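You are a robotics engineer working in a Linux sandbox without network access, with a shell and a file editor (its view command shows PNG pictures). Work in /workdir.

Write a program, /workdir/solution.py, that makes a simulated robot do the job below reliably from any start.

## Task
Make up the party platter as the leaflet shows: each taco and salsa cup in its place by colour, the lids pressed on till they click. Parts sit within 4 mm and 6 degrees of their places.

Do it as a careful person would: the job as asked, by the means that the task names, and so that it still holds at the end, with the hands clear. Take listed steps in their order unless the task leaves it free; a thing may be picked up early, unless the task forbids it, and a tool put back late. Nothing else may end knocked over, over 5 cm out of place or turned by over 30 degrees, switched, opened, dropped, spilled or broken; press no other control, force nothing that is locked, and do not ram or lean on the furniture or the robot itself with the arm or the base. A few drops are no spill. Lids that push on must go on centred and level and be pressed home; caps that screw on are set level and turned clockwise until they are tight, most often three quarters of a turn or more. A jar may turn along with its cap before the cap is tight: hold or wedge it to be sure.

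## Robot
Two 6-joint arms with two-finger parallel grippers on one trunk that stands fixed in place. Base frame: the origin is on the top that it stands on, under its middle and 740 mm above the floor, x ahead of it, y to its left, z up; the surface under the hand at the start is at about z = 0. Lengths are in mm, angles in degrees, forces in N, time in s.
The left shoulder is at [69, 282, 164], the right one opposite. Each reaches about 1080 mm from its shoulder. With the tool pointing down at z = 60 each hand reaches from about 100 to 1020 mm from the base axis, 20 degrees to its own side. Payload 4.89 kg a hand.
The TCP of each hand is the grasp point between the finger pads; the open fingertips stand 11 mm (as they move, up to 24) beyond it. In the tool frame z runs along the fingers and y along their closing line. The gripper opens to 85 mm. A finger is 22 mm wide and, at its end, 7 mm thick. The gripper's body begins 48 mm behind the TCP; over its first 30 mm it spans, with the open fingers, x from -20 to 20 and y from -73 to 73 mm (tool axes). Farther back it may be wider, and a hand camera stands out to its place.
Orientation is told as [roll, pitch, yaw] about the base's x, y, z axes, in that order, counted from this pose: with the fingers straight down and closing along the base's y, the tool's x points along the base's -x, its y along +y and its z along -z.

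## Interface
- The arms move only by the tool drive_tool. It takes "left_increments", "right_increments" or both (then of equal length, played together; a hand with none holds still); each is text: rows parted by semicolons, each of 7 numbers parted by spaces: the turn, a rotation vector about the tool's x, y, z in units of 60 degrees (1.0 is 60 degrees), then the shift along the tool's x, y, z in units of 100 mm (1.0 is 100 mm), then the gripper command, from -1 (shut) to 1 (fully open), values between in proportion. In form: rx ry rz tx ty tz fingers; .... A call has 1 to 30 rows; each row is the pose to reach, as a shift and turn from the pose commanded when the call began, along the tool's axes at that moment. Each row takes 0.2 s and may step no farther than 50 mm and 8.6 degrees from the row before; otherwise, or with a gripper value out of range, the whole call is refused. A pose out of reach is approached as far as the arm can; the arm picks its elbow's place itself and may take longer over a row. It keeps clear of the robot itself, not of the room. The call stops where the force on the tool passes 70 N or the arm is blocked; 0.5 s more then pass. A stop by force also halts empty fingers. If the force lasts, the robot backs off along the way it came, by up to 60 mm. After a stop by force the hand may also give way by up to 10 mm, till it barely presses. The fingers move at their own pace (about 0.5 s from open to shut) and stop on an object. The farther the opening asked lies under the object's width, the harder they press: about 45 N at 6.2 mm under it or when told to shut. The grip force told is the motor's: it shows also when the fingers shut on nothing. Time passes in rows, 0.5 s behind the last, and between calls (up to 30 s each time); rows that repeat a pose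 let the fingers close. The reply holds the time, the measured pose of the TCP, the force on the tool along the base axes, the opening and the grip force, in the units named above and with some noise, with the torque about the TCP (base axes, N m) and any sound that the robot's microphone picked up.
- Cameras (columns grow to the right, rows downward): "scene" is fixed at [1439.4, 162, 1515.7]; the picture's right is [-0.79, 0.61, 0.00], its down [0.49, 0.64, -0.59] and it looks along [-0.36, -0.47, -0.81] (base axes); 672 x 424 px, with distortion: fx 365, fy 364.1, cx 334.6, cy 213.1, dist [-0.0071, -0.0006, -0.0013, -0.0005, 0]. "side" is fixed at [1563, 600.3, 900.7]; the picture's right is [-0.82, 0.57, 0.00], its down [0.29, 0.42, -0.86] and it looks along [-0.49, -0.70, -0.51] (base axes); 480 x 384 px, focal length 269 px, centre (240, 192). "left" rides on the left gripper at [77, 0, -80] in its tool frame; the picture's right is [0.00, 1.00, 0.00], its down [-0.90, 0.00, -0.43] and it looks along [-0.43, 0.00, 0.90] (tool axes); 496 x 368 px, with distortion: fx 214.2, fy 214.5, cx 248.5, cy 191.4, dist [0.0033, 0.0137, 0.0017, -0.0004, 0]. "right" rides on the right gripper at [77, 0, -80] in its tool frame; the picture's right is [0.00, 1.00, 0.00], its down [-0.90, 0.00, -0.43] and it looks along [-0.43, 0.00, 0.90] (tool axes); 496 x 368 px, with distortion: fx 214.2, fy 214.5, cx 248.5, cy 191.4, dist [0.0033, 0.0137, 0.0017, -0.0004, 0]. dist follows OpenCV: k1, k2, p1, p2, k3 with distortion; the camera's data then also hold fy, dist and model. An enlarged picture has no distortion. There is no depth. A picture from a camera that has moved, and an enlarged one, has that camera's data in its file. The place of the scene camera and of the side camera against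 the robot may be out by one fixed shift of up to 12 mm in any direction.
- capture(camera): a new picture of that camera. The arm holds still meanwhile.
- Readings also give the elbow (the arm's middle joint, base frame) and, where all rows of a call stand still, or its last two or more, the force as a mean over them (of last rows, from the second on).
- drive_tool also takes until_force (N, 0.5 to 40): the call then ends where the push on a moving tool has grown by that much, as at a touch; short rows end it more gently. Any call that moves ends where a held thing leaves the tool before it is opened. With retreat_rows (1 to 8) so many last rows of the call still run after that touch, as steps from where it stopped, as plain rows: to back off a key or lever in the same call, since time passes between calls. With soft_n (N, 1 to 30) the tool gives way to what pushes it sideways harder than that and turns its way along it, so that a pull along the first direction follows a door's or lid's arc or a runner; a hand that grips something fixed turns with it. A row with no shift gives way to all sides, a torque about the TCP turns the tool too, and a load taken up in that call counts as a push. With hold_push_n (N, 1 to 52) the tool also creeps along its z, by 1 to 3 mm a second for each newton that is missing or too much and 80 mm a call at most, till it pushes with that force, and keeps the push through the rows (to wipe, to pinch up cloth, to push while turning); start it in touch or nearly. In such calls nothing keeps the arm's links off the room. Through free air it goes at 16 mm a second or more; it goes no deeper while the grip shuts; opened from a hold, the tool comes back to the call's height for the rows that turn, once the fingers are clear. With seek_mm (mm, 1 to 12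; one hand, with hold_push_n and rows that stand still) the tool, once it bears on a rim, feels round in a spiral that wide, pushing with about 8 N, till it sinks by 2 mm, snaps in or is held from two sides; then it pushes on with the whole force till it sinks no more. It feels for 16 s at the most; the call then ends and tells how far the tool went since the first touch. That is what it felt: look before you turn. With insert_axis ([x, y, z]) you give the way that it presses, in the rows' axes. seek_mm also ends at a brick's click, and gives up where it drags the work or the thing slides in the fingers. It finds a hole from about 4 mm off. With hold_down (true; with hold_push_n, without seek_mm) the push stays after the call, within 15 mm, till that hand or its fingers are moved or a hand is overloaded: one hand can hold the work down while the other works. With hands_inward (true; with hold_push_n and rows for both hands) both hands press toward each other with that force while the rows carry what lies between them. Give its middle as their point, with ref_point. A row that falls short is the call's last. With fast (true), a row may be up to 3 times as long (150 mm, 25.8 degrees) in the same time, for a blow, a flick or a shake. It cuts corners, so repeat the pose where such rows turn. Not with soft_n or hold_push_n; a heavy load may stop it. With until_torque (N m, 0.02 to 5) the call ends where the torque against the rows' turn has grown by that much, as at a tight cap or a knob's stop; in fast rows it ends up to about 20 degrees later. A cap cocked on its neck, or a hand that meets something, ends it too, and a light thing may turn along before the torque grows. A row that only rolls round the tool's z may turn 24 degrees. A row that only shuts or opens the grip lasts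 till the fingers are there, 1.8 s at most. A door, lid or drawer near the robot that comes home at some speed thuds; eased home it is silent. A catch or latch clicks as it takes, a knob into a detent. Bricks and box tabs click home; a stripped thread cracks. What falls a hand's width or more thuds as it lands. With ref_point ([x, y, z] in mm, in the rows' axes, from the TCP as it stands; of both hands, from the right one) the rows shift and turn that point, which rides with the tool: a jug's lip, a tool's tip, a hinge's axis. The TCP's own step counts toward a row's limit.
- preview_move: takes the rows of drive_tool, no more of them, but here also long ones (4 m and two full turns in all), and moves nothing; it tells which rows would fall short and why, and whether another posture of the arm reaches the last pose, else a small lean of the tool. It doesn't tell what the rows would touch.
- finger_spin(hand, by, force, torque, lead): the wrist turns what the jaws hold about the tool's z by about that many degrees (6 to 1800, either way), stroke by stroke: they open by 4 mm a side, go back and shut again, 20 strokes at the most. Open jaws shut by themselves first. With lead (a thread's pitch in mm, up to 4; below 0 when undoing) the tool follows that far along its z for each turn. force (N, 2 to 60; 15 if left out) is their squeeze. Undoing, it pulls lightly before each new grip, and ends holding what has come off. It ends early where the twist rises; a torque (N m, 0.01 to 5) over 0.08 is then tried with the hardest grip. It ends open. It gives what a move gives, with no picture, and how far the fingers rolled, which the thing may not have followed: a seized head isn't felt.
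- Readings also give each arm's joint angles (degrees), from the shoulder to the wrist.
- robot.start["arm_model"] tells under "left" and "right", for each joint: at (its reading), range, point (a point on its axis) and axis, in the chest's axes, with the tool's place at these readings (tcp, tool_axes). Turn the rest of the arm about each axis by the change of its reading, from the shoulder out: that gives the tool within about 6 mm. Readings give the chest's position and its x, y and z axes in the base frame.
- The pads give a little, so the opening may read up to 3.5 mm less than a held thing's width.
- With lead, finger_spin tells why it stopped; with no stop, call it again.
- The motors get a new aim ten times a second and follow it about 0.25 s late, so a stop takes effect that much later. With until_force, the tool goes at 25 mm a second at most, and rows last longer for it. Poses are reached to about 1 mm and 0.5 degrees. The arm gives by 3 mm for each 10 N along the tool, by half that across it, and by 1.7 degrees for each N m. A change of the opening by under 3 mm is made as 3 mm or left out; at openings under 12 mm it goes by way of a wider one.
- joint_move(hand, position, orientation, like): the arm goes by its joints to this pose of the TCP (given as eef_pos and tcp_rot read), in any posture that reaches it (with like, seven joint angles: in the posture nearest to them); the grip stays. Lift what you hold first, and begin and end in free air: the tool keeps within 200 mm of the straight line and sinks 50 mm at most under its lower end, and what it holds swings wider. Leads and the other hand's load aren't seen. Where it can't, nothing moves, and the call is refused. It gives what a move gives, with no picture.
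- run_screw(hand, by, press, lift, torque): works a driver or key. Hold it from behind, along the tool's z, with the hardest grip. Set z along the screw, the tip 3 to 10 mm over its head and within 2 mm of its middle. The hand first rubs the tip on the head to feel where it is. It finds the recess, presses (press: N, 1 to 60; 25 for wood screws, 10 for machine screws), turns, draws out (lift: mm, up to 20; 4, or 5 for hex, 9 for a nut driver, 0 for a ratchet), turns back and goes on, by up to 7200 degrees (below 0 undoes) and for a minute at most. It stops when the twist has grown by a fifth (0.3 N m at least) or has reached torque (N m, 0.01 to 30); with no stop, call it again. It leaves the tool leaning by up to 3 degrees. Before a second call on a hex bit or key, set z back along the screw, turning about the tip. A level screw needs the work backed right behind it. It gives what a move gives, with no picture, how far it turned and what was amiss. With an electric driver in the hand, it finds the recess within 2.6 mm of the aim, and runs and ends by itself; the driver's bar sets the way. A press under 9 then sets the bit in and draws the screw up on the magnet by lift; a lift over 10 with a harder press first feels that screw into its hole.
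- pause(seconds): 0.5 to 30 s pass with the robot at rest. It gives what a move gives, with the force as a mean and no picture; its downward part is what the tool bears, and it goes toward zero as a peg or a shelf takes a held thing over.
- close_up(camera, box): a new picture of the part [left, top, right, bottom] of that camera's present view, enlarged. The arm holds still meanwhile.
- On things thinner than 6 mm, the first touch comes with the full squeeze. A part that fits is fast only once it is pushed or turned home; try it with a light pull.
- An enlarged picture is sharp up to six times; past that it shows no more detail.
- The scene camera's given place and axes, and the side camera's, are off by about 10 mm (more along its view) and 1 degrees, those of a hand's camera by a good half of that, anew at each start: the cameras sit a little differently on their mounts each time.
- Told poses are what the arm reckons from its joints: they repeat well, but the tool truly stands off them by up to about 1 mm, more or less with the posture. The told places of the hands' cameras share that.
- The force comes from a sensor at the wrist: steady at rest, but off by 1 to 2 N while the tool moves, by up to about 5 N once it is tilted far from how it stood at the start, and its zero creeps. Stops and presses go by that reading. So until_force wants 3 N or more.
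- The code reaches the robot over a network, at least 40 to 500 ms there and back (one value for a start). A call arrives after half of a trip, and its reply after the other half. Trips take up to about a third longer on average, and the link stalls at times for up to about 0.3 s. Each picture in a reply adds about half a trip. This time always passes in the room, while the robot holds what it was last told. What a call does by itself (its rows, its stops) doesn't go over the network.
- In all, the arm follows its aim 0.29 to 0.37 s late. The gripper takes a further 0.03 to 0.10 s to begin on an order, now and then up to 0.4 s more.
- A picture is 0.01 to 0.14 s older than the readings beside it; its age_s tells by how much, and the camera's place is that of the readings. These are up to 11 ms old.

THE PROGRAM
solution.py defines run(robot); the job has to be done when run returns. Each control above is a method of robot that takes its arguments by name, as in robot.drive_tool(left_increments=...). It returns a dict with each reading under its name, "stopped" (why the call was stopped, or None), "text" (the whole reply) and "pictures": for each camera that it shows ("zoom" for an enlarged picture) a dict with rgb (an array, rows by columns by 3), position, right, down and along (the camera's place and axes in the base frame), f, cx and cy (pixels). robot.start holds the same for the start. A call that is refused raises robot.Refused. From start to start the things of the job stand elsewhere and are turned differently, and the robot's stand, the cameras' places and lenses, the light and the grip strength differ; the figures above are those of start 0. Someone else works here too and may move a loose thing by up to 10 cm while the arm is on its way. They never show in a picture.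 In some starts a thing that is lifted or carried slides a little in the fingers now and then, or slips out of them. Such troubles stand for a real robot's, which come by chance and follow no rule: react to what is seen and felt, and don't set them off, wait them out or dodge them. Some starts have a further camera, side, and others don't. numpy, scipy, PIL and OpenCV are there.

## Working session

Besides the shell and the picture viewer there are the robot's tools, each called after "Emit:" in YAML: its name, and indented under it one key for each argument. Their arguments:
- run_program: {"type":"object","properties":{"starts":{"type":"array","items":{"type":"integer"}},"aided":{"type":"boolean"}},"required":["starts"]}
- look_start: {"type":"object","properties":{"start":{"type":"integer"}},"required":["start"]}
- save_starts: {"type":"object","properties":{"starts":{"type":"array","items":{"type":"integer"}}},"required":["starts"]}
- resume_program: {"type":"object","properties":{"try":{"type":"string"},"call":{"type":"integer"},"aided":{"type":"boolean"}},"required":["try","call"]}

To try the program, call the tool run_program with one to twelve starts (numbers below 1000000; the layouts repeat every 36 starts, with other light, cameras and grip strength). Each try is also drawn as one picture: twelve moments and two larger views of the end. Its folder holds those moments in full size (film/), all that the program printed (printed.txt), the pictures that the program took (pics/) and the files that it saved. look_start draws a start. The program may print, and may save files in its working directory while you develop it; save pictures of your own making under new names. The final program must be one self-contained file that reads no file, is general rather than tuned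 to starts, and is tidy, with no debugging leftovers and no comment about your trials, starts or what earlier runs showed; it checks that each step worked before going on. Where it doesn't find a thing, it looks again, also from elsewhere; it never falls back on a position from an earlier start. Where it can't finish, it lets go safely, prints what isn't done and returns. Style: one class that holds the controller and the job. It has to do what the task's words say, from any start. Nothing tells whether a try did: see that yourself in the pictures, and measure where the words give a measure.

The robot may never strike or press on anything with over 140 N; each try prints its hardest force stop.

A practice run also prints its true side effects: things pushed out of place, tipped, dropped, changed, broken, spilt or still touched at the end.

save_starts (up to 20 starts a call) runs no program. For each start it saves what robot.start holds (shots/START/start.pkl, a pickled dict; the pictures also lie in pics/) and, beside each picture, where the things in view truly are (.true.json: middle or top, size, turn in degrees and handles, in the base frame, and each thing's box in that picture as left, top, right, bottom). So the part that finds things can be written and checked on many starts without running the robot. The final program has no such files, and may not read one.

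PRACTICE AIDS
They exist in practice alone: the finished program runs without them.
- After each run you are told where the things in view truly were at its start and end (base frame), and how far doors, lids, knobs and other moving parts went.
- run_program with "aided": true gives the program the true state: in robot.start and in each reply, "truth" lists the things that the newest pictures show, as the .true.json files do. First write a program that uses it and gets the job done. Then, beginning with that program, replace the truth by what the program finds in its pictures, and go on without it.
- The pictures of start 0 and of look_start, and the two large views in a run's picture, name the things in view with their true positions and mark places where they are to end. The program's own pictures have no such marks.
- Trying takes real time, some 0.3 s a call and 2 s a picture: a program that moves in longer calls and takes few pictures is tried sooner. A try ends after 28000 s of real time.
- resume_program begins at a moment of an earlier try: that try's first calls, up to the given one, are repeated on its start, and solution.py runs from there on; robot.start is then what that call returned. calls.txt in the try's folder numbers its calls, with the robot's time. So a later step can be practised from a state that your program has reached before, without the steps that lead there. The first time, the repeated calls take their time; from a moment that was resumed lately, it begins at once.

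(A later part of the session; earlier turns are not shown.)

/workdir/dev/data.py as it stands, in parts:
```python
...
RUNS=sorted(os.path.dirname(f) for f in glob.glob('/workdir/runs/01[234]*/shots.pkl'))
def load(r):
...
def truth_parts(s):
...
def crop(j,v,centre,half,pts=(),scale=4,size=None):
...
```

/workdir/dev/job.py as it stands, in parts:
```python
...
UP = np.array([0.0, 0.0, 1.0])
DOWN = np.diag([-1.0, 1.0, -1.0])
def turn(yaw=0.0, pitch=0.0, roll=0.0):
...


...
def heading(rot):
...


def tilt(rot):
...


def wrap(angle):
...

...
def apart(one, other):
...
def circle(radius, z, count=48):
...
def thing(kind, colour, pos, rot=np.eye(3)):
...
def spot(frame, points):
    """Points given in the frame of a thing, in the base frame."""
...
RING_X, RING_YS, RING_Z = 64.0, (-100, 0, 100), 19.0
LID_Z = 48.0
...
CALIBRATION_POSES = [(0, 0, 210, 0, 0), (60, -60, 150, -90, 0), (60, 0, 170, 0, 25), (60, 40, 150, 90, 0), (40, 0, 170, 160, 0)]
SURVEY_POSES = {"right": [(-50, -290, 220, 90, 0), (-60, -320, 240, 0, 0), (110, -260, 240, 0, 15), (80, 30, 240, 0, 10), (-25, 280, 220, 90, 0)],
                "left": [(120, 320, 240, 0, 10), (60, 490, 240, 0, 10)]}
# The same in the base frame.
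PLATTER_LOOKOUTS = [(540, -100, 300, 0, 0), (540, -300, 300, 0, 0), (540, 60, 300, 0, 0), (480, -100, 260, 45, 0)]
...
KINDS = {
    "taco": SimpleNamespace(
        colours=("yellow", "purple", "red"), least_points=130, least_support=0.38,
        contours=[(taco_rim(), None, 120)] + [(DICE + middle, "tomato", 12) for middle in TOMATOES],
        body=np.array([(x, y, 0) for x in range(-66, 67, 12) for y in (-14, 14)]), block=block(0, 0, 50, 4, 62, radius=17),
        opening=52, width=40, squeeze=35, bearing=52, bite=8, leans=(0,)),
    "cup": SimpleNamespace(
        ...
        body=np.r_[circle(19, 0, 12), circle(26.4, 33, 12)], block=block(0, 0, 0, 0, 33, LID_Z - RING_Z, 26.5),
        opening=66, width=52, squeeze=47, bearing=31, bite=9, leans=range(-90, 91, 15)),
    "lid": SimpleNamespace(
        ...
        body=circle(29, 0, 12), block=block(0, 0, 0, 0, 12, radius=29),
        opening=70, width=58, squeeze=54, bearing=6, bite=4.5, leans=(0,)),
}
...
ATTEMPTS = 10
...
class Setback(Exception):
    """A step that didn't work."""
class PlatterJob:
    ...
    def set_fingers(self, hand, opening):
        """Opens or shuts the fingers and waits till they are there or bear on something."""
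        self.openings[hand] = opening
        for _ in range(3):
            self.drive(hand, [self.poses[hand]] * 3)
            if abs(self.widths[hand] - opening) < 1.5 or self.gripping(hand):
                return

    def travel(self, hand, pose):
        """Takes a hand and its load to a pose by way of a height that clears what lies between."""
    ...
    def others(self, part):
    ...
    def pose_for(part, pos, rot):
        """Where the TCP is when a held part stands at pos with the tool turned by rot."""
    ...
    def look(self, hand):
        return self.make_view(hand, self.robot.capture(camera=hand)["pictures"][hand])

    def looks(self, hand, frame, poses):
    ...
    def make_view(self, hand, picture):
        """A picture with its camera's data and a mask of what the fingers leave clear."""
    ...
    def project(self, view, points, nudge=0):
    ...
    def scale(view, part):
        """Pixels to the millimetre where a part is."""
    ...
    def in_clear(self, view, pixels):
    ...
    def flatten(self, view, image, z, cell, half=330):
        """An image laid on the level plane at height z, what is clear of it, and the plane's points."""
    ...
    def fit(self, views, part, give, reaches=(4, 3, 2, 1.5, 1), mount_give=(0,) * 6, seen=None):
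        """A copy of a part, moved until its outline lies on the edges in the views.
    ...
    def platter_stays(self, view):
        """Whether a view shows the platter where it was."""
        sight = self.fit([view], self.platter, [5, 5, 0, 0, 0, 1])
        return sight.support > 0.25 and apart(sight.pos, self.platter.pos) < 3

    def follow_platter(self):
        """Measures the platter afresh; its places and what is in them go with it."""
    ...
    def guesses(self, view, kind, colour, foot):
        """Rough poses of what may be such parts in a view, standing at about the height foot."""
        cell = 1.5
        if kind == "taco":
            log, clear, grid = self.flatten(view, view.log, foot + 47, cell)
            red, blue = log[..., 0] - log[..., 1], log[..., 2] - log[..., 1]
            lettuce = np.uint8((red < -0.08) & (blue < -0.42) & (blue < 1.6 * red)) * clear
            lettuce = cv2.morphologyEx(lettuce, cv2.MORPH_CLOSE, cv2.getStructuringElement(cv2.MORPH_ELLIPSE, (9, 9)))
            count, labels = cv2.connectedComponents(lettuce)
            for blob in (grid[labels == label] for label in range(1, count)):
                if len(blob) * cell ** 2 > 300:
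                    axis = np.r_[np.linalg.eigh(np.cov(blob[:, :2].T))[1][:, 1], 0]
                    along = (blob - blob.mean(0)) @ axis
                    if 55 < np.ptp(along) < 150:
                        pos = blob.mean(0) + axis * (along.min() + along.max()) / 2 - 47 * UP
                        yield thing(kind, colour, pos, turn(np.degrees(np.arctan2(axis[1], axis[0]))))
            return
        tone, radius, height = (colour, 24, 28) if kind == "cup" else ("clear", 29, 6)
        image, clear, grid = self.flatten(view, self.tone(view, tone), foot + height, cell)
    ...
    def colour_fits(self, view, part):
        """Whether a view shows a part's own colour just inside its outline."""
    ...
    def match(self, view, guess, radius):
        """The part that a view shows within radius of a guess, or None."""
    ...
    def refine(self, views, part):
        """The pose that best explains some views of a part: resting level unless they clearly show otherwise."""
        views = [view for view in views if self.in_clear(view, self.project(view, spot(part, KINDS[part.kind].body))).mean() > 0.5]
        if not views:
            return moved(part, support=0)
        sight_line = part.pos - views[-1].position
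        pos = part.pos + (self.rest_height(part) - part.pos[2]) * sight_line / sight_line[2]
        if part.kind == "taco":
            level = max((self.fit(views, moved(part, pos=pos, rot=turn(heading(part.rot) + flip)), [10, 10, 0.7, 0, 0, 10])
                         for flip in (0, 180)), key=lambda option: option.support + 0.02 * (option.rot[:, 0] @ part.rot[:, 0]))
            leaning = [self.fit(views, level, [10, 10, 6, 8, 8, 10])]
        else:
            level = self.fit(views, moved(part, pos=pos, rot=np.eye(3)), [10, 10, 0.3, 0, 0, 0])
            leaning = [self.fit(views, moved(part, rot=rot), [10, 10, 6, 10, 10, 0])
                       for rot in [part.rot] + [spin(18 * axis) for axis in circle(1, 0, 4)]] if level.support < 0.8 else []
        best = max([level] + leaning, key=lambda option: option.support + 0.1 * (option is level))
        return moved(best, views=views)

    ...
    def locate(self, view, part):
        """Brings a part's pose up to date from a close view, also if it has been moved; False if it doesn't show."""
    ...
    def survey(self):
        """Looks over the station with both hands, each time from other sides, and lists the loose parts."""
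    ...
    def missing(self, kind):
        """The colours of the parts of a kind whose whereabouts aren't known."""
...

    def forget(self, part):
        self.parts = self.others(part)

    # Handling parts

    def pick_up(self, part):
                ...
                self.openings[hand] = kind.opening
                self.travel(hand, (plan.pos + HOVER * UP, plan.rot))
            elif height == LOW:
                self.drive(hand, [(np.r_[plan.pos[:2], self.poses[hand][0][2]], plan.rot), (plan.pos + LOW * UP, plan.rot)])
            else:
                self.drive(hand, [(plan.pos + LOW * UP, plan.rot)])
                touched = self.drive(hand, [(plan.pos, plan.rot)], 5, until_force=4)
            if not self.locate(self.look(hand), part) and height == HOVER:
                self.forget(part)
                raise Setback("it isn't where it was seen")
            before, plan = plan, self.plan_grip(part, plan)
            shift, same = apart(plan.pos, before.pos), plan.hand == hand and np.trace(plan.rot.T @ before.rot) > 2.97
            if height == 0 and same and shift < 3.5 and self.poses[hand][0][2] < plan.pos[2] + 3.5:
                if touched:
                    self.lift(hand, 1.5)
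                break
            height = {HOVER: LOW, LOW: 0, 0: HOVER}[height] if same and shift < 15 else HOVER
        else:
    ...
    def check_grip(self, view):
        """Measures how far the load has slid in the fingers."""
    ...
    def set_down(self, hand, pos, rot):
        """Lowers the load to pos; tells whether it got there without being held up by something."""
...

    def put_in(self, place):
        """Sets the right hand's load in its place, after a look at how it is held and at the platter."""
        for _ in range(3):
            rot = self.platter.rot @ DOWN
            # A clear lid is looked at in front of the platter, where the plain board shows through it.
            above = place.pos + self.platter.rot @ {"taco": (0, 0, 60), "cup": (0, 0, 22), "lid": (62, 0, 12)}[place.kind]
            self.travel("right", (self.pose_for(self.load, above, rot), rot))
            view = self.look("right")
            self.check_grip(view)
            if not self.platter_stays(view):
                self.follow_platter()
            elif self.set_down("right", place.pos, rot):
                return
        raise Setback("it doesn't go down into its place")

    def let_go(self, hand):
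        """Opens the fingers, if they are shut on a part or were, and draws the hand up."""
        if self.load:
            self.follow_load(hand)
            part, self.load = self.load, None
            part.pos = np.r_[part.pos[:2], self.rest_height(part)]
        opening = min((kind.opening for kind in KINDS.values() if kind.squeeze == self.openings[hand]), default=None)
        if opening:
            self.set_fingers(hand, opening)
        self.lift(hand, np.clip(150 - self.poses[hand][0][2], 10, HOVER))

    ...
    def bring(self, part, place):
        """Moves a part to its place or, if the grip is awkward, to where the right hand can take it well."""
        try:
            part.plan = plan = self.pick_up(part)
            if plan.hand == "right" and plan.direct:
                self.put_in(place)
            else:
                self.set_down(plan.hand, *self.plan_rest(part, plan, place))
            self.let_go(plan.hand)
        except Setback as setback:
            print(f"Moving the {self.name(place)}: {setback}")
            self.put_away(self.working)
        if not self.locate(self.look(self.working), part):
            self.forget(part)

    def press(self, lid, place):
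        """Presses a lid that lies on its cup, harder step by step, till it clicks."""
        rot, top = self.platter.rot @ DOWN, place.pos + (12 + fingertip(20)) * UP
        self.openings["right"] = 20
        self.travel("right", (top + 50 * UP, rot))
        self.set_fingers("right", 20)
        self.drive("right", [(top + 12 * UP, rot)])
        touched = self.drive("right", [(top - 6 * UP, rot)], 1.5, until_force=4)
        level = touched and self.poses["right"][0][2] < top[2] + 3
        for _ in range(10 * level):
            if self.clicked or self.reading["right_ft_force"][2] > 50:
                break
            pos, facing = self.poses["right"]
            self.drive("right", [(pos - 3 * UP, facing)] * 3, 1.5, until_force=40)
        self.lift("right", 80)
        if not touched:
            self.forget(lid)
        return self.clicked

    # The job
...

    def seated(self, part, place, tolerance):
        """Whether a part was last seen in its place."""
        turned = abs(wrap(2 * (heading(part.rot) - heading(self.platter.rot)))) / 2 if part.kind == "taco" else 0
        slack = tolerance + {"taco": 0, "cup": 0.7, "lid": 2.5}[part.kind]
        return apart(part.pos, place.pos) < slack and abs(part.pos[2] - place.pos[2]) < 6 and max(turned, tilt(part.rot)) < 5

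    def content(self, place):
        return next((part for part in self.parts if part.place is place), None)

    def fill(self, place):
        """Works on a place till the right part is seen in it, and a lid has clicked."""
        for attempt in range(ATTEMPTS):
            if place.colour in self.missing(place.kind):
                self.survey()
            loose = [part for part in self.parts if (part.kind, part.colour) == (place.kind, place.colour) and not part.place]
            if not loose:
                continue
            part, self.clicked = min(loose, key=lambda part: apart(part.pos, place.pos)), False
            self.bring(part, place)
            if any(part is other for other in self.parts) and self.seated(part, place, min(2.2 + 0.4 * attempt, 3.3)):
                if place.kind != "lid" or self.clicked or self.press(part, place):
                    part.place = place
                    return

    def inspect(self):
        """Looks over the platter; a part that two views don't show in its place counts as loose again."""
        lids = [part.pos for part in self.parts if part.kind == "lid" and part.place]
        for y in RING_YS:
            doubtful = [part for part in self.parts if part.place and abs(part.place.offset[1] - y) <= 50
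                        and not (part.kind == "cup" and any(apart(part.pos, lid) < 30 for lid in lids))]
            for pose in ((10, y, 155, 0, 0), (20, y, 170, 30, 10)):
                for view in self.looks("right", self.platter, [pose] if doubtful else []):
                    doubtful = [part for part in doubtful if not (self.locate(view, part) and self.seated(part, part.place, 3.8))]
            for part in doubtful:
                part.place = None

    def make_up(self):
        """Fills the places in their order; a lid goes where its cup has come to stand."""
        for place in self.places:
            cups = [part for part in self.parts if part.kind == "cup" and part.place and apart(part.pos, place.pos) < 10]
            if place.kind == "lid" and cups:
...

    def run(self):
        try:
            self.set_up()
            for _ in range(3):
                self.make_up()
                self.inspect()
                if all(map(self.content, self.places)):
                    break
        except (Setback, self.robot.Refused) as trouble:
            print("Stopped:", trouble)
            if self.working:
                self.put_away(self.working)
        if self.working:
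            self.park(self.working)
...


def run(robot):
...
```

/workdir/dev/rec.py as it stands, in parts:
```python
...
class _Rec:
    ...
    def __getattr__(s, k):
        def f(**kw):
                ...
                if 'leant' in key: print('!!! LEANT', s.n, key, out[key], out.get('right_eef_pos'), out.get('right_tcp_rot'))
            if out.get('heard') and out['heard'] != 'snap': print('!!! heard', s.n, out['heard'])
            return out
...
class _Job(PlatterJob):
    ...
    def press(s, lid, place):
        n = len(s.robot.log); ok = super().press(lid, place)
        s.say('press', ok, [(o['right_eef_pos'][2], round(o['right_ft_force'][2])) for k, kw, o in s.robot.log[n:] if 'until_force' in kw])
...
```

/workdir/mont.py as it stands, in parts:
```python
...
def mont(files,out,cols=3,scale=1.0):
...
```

```bash
cd /workdir/dev && python3 - <<'E'
s=open('job.py').read()
def rep(a,b):
    global s
    assert s.count(a)==1,(a,s.count(a))
    s=s.replace(a,b)
rep("return sight.support > 0.25 and apart(sight.pos, self.platter.pos) < 3","return sight.support > 0.14 and apart(sight.pos, self.platter.pos) < 3")
i=s.index('    def put_in(self'); j=s.index('    def let_go(self')
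s=s[:i]+'''    def put_in(self, place):
        """Sets the right hand's load in its place, after a look at how it is held and at the platter."""
        for attempt in range(3):
            rot = self.platter.rot @ DOWN
            # A clear lid is looked at in front of the platter, where the plain board shows through it.
            above = place.pos + self.platter.rot @ {"taco": (0, 0, 62), "cup": (0, 0, 22), "lid": (62, 0, 12)}[place.kind]
            self.travel("right", (self.pose_for(self.load, above, rot), rot))
            view = self.look("right")
            self.check_grip(view)
            if attempt != 1 and not self.platter_stays(view):
                self.follow_platter()
            elif self.set_down("right", place.pos, rot):
                return
        raise Setback("it doesn't go down into its place")

'''+s[j:]
rep('''        best = max([level] + leaning, key=lambda option: option.support + 0.1 * (option is level))
''','''        leaning = [option for option in leaning if tilt(option.rot) > KINDS[part.kind].level or abs(option.pos[2] - level.pos[2]) > 7]
        best = max([level] + leaning, key=lambda option: option.support + 0.08 * (option is level))
''')
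rep("bearing=52, bite=8, leans=(0,))","bearing=52, bite=8, leans=(0,), level=5)")
rep("leans=range(-90, 91, 15))","leans=range(-90, 91, 15), level=10)")
rep("bite=4.5, leans=(0,))","bite=4.5, leans=(0,), level=10)")
rep('''        return self.make_view(hand, self.robot.capture(camera=hand)["pictures"][hand])
''','''        reply = self.robot.capture(camera=hand)
        self.clicked |= "snap" in str(reply.get("heard"))
        return self.make_view(hand, reply["pictures"][hand])
''')
i=s.index('    def seated(self'); j=s.index('    def run(self)')
s=s[:i]+'''    def seated(self, part, place, tolerance):
        """Whether a part was last seen in its place; whether a lid lies level there is left to the touch."""
        if part.kind == "lid":
            return apart(part.pos, place.pos) < 5 and abs(part.pos[2] - place.pos[2]) < 10
        turned = abs(wrap(2 * (heading(part.rot) - heading(self.platter.rot)))) / 2 if part.kind == "taco" else 0
        slack = tolerance + 0.7 * (part.kind == "cup")
        return apart(part.pos, place.pos) < slack and abs(part.pos[2] - place.pos[2]) < 5 and max(turned, tilt(part.rot)) < 5

    def content(self, place):
        return next((part for part in self.parts if part.place is place), None)

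    def fill(self, place):
        """Works on a place till the right part is seen in it or, for a lid, has clicked."""
        self.clicked, searches = False, 0
        for attempt in range(ATTEMPTS):
            while place.colour in self.missing(place.kind) and searches < 4:
                searches += 1
                self.survey()
                if self.loose(place):
                    break
            if not self.loose(place):
                return
            part = min(self.loose(place), key=lambda part: apart(part.pos, place.pos))
            seated = self.bring(part, place) and self.seated(part, place, min(2.2 + 0.4 * attempt, 3.3))
            if place.kind == "lid":
                if seated and not self.clicked:
                    self.press(part, place)
                seated = self.clicked
            if seated:
                part.place, self.parts = place, self.others(part) + [part]
                return

    def loose(self, place):
        return [part for part in self.parts if (part.kind, part.colour) == (place.kind, place.colour) and not part.place]

    def strays(self, kinds):
        """Looks over the platter; returns the placed parts of some kinds that two views don't show in their places."""
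        strays = []
        for y in RING_YS:
            doubtful = [part for part in self.parts if part.place and part.kind in kinds and abs(part.place.offset[1] - y) <= 50]
            for pose in ((25, y, 160, 0, 0), (45, y, 150, 25, 0)):
                for view in self.looks("right", self.platter, [pose] if doubtful else []):
                    if not self.platter_stays(view):
                        self.follow_platter()
                    doubtful = [part for part in doubtful if not (self.locate(view, part) and self.seated(part, part.place, 3.6))]
            strays += doubtful
        return strays

    def arrange(self, kinds):
        """Fills the places for some kinds of part in their order, then checks them all and puts right what is amiss."""
        for _ in range(3):
            for place in self.places:
                if place.kind in kinds and not self.content(place):
                    self.fill(place)
            strays = self.strays(kinds)
            if not strays:
                return
            for part in strays:
                part.place = None

    def close_cups(self):
        """Puts a lid on each cup that is in its ring, where the cup has come to stand."""
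        for ring, place in zip(self.places[-6:-3], self.places[-3:]):
            if self.content(ring):
                place.pos = np.r_[self.content(ring).pos[:2], LID_Z]
                self.fill(place)
        for lid in self.strays(["lid"]):
            lid.place = None

'''+s[j:]
rep('''            for _ in range(3):
                self.make_up()
                self.inspect()
                if all(map(self.content, self.places)):
                    break
''','''            self.arrange(["taco", "cup"])
            self.close_cups()
            self.arrange(["taco"])
''')
rep('''        if not self.locate(self.look(self.working), part):
            self.forget(part)
''','''        seen = self.locate(self.look(self.working), part)
        self.parts = self.others(part) + [part] * seen
        return seen
''')
rep('''                self.forget(part)
                raise Setback("it isn't where it was seen")''','''                raise Setback("it isn't where it was seen")''')
rep('''    def forget(self, part):
        self.parts = self.others(part)

''','')
rep('''        if not touched:
            self.forget(lid)
        return self.clicked
''','''        if not touched:
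            self.parts = self.others(lid)
''')
rep('''can take it well."""
        try:''','''can take it well.

        Tells whether the part is seen afterwards; one that isn't has to be searched for.
        """
        try:''')
open('job.py','w').write(s)
s=open('rec.py').read()
rep("n = len(s.robot.log); ok = super().press(lid, place)","n = len(s.robot.log); super().press(lid, place); ok = s.clicked")
rep("            if out.get('heard')","            if s.n > 700: raise KeyboardInterrupt\n            if out.get('heard')")
open('rec.py','w').write(s)
E
cat > t16.py <<'E'
from data import *
import time
class J(PlatterJob):
    def looks(s,hand,frame,poses): return s.V[hand]
for r in RUNS:
    j,S=load(r); j.__class__=J; j.surveys=0
    sv=[s for i,s in enumerate(S) if s['tag']=='survey' or i==4]
    j.V={h:[view(j,s) for s in sv if s['cam']==h] for h in('left','right')}
    T={}
    for s in sv:
        for p in truth_parts(s): T[tuple(np.round(p.centre/8))+(p.kind,)]=p
    t=time.time(); j.survey(); out=[]
    for p in j.parts:
        q=min((q for q in T.values() if q.kind==p.kind and q.colour==p.colour),key=lambda q:apart(q.pos,p.pos)); c=spot(p,[0,0,{'taco':28.5,'cup':16.5,'lid':6}[p.kind]]); e=np.linalg.norm(c-q.centre)
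        if e>3 or q.tilt>2 or tilt(p.rot)>2 or p.support<.5 or (p.kind=='taco' and abs(wrap(heading(p.rot)-heading(q.rot)))>4): out.append(f'{p.kind} {p.colour} e{e:.0f} T{tilt(p.rot):.0f}/{q.tilt} s{p.support:.2f} y{wrap(heading(p.rot)-heading(q.rot)):.0f}')
    print(r[-7:],'%.1fs'%(time.time()-t),[j.missing(k) for k in KINDS],out)
E
time python3 t16.py
```

```text
_start2 9.5s [[], [], []] []
_start6 9.2s [['yellow'], [], []] ['taco purple e2 T8/8 s0.67 y0']
_start0 9.7s [[], [], []] ['cup red e1 T0/0 s0.50 y0']
start10 9.6s [[], [], []] ['cup white e474 T0/78 s0.44 y0', 'lid None e1 T13/15 s0.67 y-0']
start12 9.3s [[], [], []] ['lid None e2 T11/14 s0.68 y0']
start17 8.3s [[], [], []] []
start18 10.0s [[], [], []] []
_start4 9.6s [[], [], []] []
start37 9.2s [[], [], []] []
start39 8.8s [[], [], []] []
start41 7.8s [[], [], []] []
start43 9.0s [[], ['green'], []] ['taco purple e3 T0/0 s0.58 y1']
start45 9.7s [[], [], []] []
start47 8.4s [['yellow'], ['green'], []] ['taco purple e2 T0/0 s0.50 y0', 'taco purple e1 T0/0 s0.50 y0']
start49 8.0s [['yellow'], [], []] ['cup green e2 T0/0 s0.47 y0']
start51 8.1s [[], [], []] ['lid None e1 T23/25 s0.61 y0']
start55 8.4s [[], [], []] ['lid None e1 T13/15 s0.62 y0']
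start56 9.2s [[], [], []] []
real	2m43.097s
user	2m43.341s
sys	0m1.099s
```

```bash
cd /workdir/dev && cat > t17.py <<'E'
from data import *
ims=[]
for name,kind,col in(('start6','taco','yellow'),('start47','taco','yellow'),('start49','taco','yellow'),('start43','cup','green'),('start47','cup','green'),('start49','cup','green'),('start0','cup','red')):
    r=[r for r in RUNS if r.endswith(name)][0]; j,S=load(r)
    sv=[s for i,s in enumerate(S) if s['tag']=='survey' or i==4]; V=[view(j,s) for s in sv]
    T={}
    for s in sv:
        for p in truth_parts(s):
            if p.kind==kind and p.colour==col: T[tuple(np.round(p.centre/8))]=p
    for p in T.values():
        out=[]
        for v in V:
            if j.in_clear(v,j.project(v,spot(p,KINDS[kind].body))).mean()<.5: continue
            G=[g for g in j.guesses(v,kind,col,13) if apart(g.pos,p.pos)<25]
            m=[j.match(v,g,16 if kind=='taco' else 5) for g in G]
            out.append('%.2f/%s c%d g%s m%s'%(j.fit([v],p,[2,2,.3,0,0,0]).support,'%.2f'%j.refine([v],p).support,j.colour_fits(v,p),[int(apart(g.pos,p.pos)) for g in G],['%.2f>%.2f'%(x.support,j.refine(V,x).support) if x else None for x in m]))
            if kind=='cup': ims.append(crop(j,v,p.pos+20*UP,40,[],3))
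        print(name,col,np.round(p.pos),' | '.join(out))
mont(ims,'/workdir/v/a.png',6,1)
E
python3 t17.py
```

```text
start6 yellow [ 407. -398.   14.] 0.42/0.43 c1 g[] m[] | 0.81/0.82 c1 g[6] m['0.85>0.66'] | 0.57/0.58 c1 g[2] m['0.58>0.67']
start6 yellow [ 527. -401.   14.] 0.53/0.54 c1 g[] m[] | 0.70/0.70 c1 g[] m[] | 0.84/0.85 c1 g[21] m[None] | 0.18/0.28 c1 g[] m[]
start47 yellow [ 355. -399.   12.] 0.74/0.75 c1 g[4] m['0.77>0.74'] | 0.09/0.00 c0 g[] m[]
start47 yellow [ 526. -364.   14.] 0.51/0.51 c1 g[] m[] | 0.58/0.58 c1 g[] m[] | 0.82/0.82 c1 g[] m[] | 0.16/0.18 c1 g[] m[]
start49 yellow [ 396. -352.   14.] 0.39/0.39 c1 g[] m[] | 0.79/0.80 c1 g[23] m[None] | 0.45/0.44 c1 g[] m[]
start49 yellow [ 516. -358.   14.] 0.44/0.00 c1 g[] m[] | 0.69/0.68 c1 g[] m[] | 0.82/0.83 c1 g[4] m['0.85>0.75']
start43 green [ 705. -219.   12.] 0.57/0.57 c1 g[3] m['0.59>0.32'] | 0.13/0.22 c1 g[] m[]
start47 green [ 686. -190.   12.] 0.46/0.46 c1 g[0] m['0.47>0.36'] | 0.35/0.36 c1 g[] m[]
start49 green [ 664. -192.   12.] 0.55/0.55 c1 g[2] m['0.55>0.47'] | 0.30/0.32 c0 g[2] m[None] | 0.43/0.43 c1 g[3] m['0.43>0.47'] | 0.09/0.16 c0 g[] m[]
start0 red [ 682. -428.   12.] 0.60/0.60 c1 g[1] m['0.67>0.50'] | 0.42/0.41 c1 g[3] m['0.44>0.50']
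```

View /workdir/v/a.png

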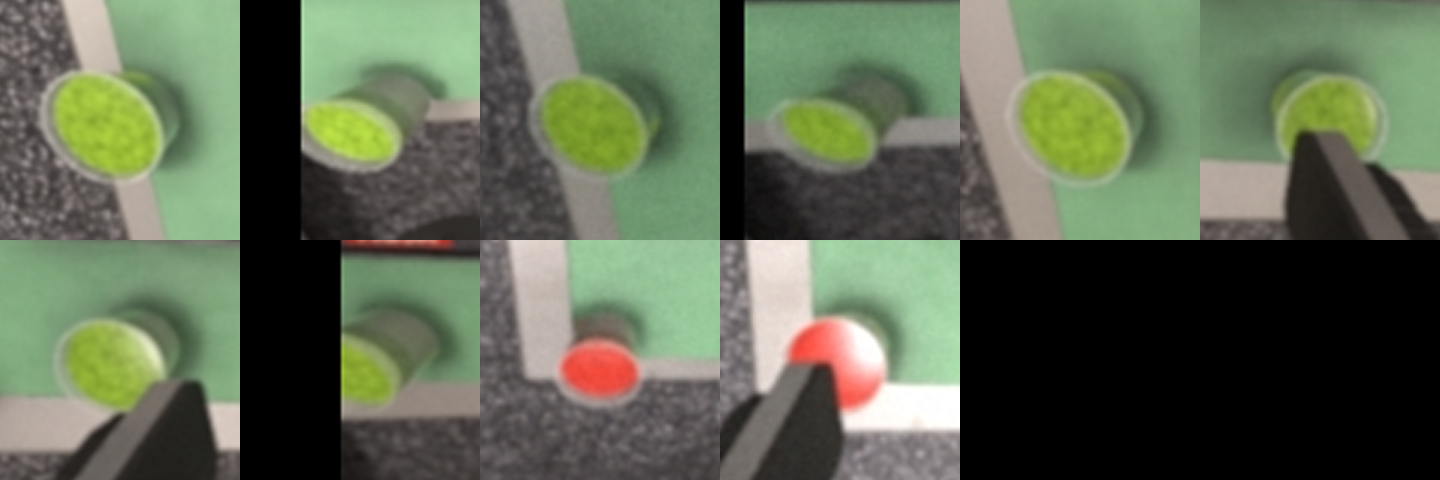

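```bash
cd /workdir/dev && cat > t18.py <<'E'
from data import *
ims=[]
for name in('start6','start47','start49'):
    r=[r for r in RUNS if r.endswith(name)][0]; j,S=load(r)
    sv=[s for i,s in enumerate(S) if s['tag']=='survey']
    for s in sv[1:3]:
        v=view(j,s); log,clear,grid=j.flatten(v,v.log,60,1.5); rgb=j.flatten(v,v.rgb,60,1.5)[0]
        red, blue = log[..., 0] - log[..., 1], log[..., 2] - log[..., 1]
        L=(red < -0.08) & (blue < -0.42) & (blue < 1.6 * red)
        c=np.unravel_index(apart(grid,spot(j.platter,[-30,-305,0])).argmin(),L.shape); sl=np.s_[max(c[0]-90,0):max(c[0]-90,0)+180,max(c[1]-70,0):max(c[1]-70,0)+140]
        a=np.uint8(rgb[...,::-1])[sl]; b=a.copy(); b[L[sl]]=(255,0,255); ims+=[a,b]
mont(ims,'/workdir/v/a.png',6,1.8)
E
python3 t18.py
```

```text
(no output)
```

View /workdir/v/a.png

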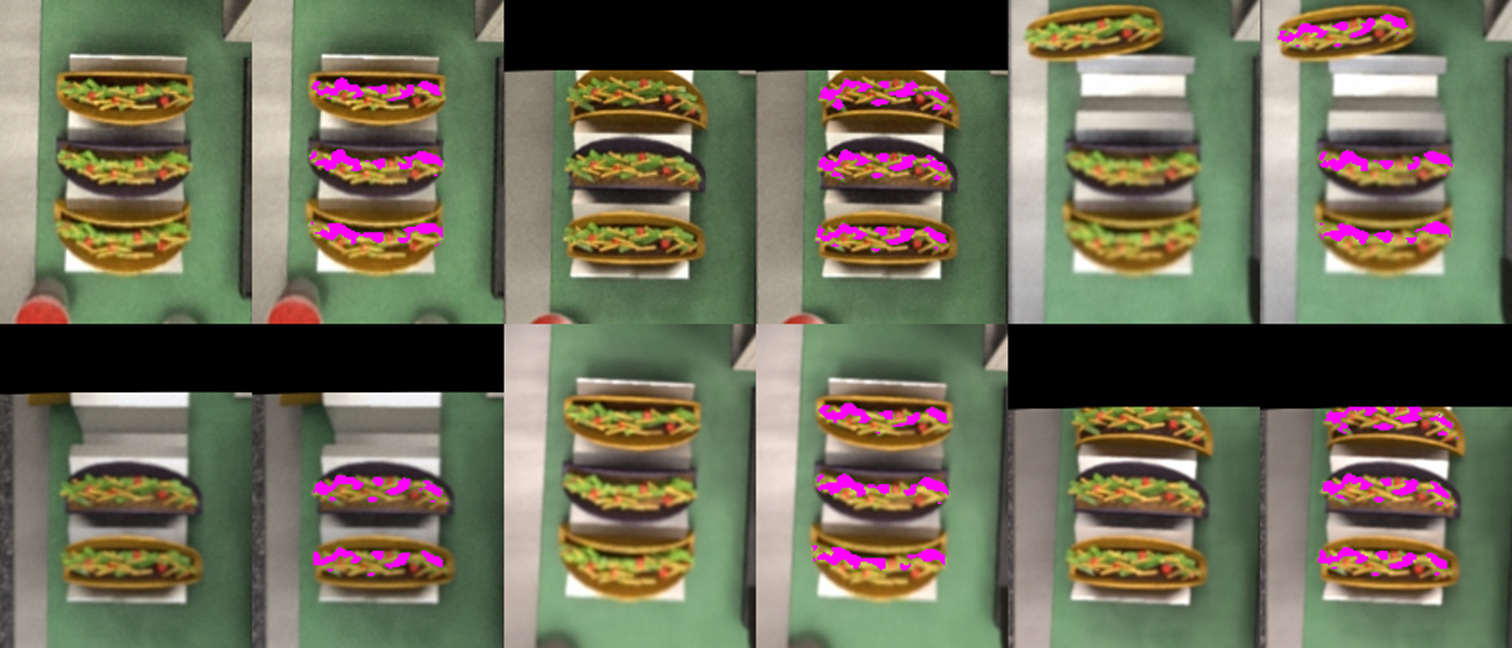

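```bash
cd /workdir/dev && python3 - <<'E'
s=open('job.py').read()
def rep(a,b):
    global s
    assert s.count(a)==1,(a,s.count(a))
    s=s.replace(a,b)
rep('''            lettuce = cv2.morphologyEx(lettuce, cv2.MORPH_CLOSE, cv2.getStructuringElement(cv2.MORPH_ELLIPSE, (9, 9)))
            count, labels = cv2.connectedComponents(lettuce)
            for blob in (grid[labels == label] for label in range(1, count)):
                if len(blob) * cell ** 2 > 300:''','''            lettuce = cv2.morphologyEx(lettuce, cv2.MORPH_OPEN, np.ones((2, 2)))
            count, labels = cv2.connectedComponents(cv2.dilate(lettuce, cv2.getStructuringElement(cv2.MORPH_ELLIPSE, (15, 15))))
            for blob in (grid[labels * lettuce == label] for label in range(1, count)):
                if len(blob) * cell ** 2 > 200:''')
i=s.index('SURVEY_POSES = '); j=s.index('# The same in the base')
s=s[:i]+'''SURVEY_POSES = {"left": [(130, 330, 240, 0, 0), (30, 490, 240, 0, 0)],
                "right": [(-25, 280, 220, 90, 0), (100, 130, 240, 0, 0), (100, -60, 240, 155, 0),
                          (-50, -290, 220, 90, 0), (-60, -320, 240, 0, 0), (100, -250, 240, 0, -8)]}
'''+s[j:]
open('job.py','w').write(s)
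E
cat > t19.py <<'E'
from data import *
r=[r for r in RUNS if r.endswith('start10')][0]; j,S=load(r); ims=[]
t=[t for t in S[50]['truth'] if 'white' in t['name']][0]; print(t)
rot=turn(0,78); p=thing('cup','white',np.array(t['centre'])-16.5*rot[:,2],rot)
for i in(6,7,8,9,50,51,52):
    v=view(j,S[i]); sc=300/(70*j.scale(v,p))
    ims.append(crop(j,v,t['centre'],0,[(j.project(v,spot(p,circle(a,b,16))),c) for a,b,c in((19,0,(0,0,255)),(23.3,27.3,(255,0,0)),(26.4,32.5,(0,160,0)))],sc,(370,370)))
mont(ims,'/workdir/v/a.png',4,1)
E
python3 t19.py
```

```text
{'name': 'white salsa cup', 'centre': [729.0, -330.0, 22.0], 'size': [52.0, 52.0, 33.0], 'yaw': 37.0, 'tilt': 78, 'foot_top_z': [-11.0, 55.0]}
```

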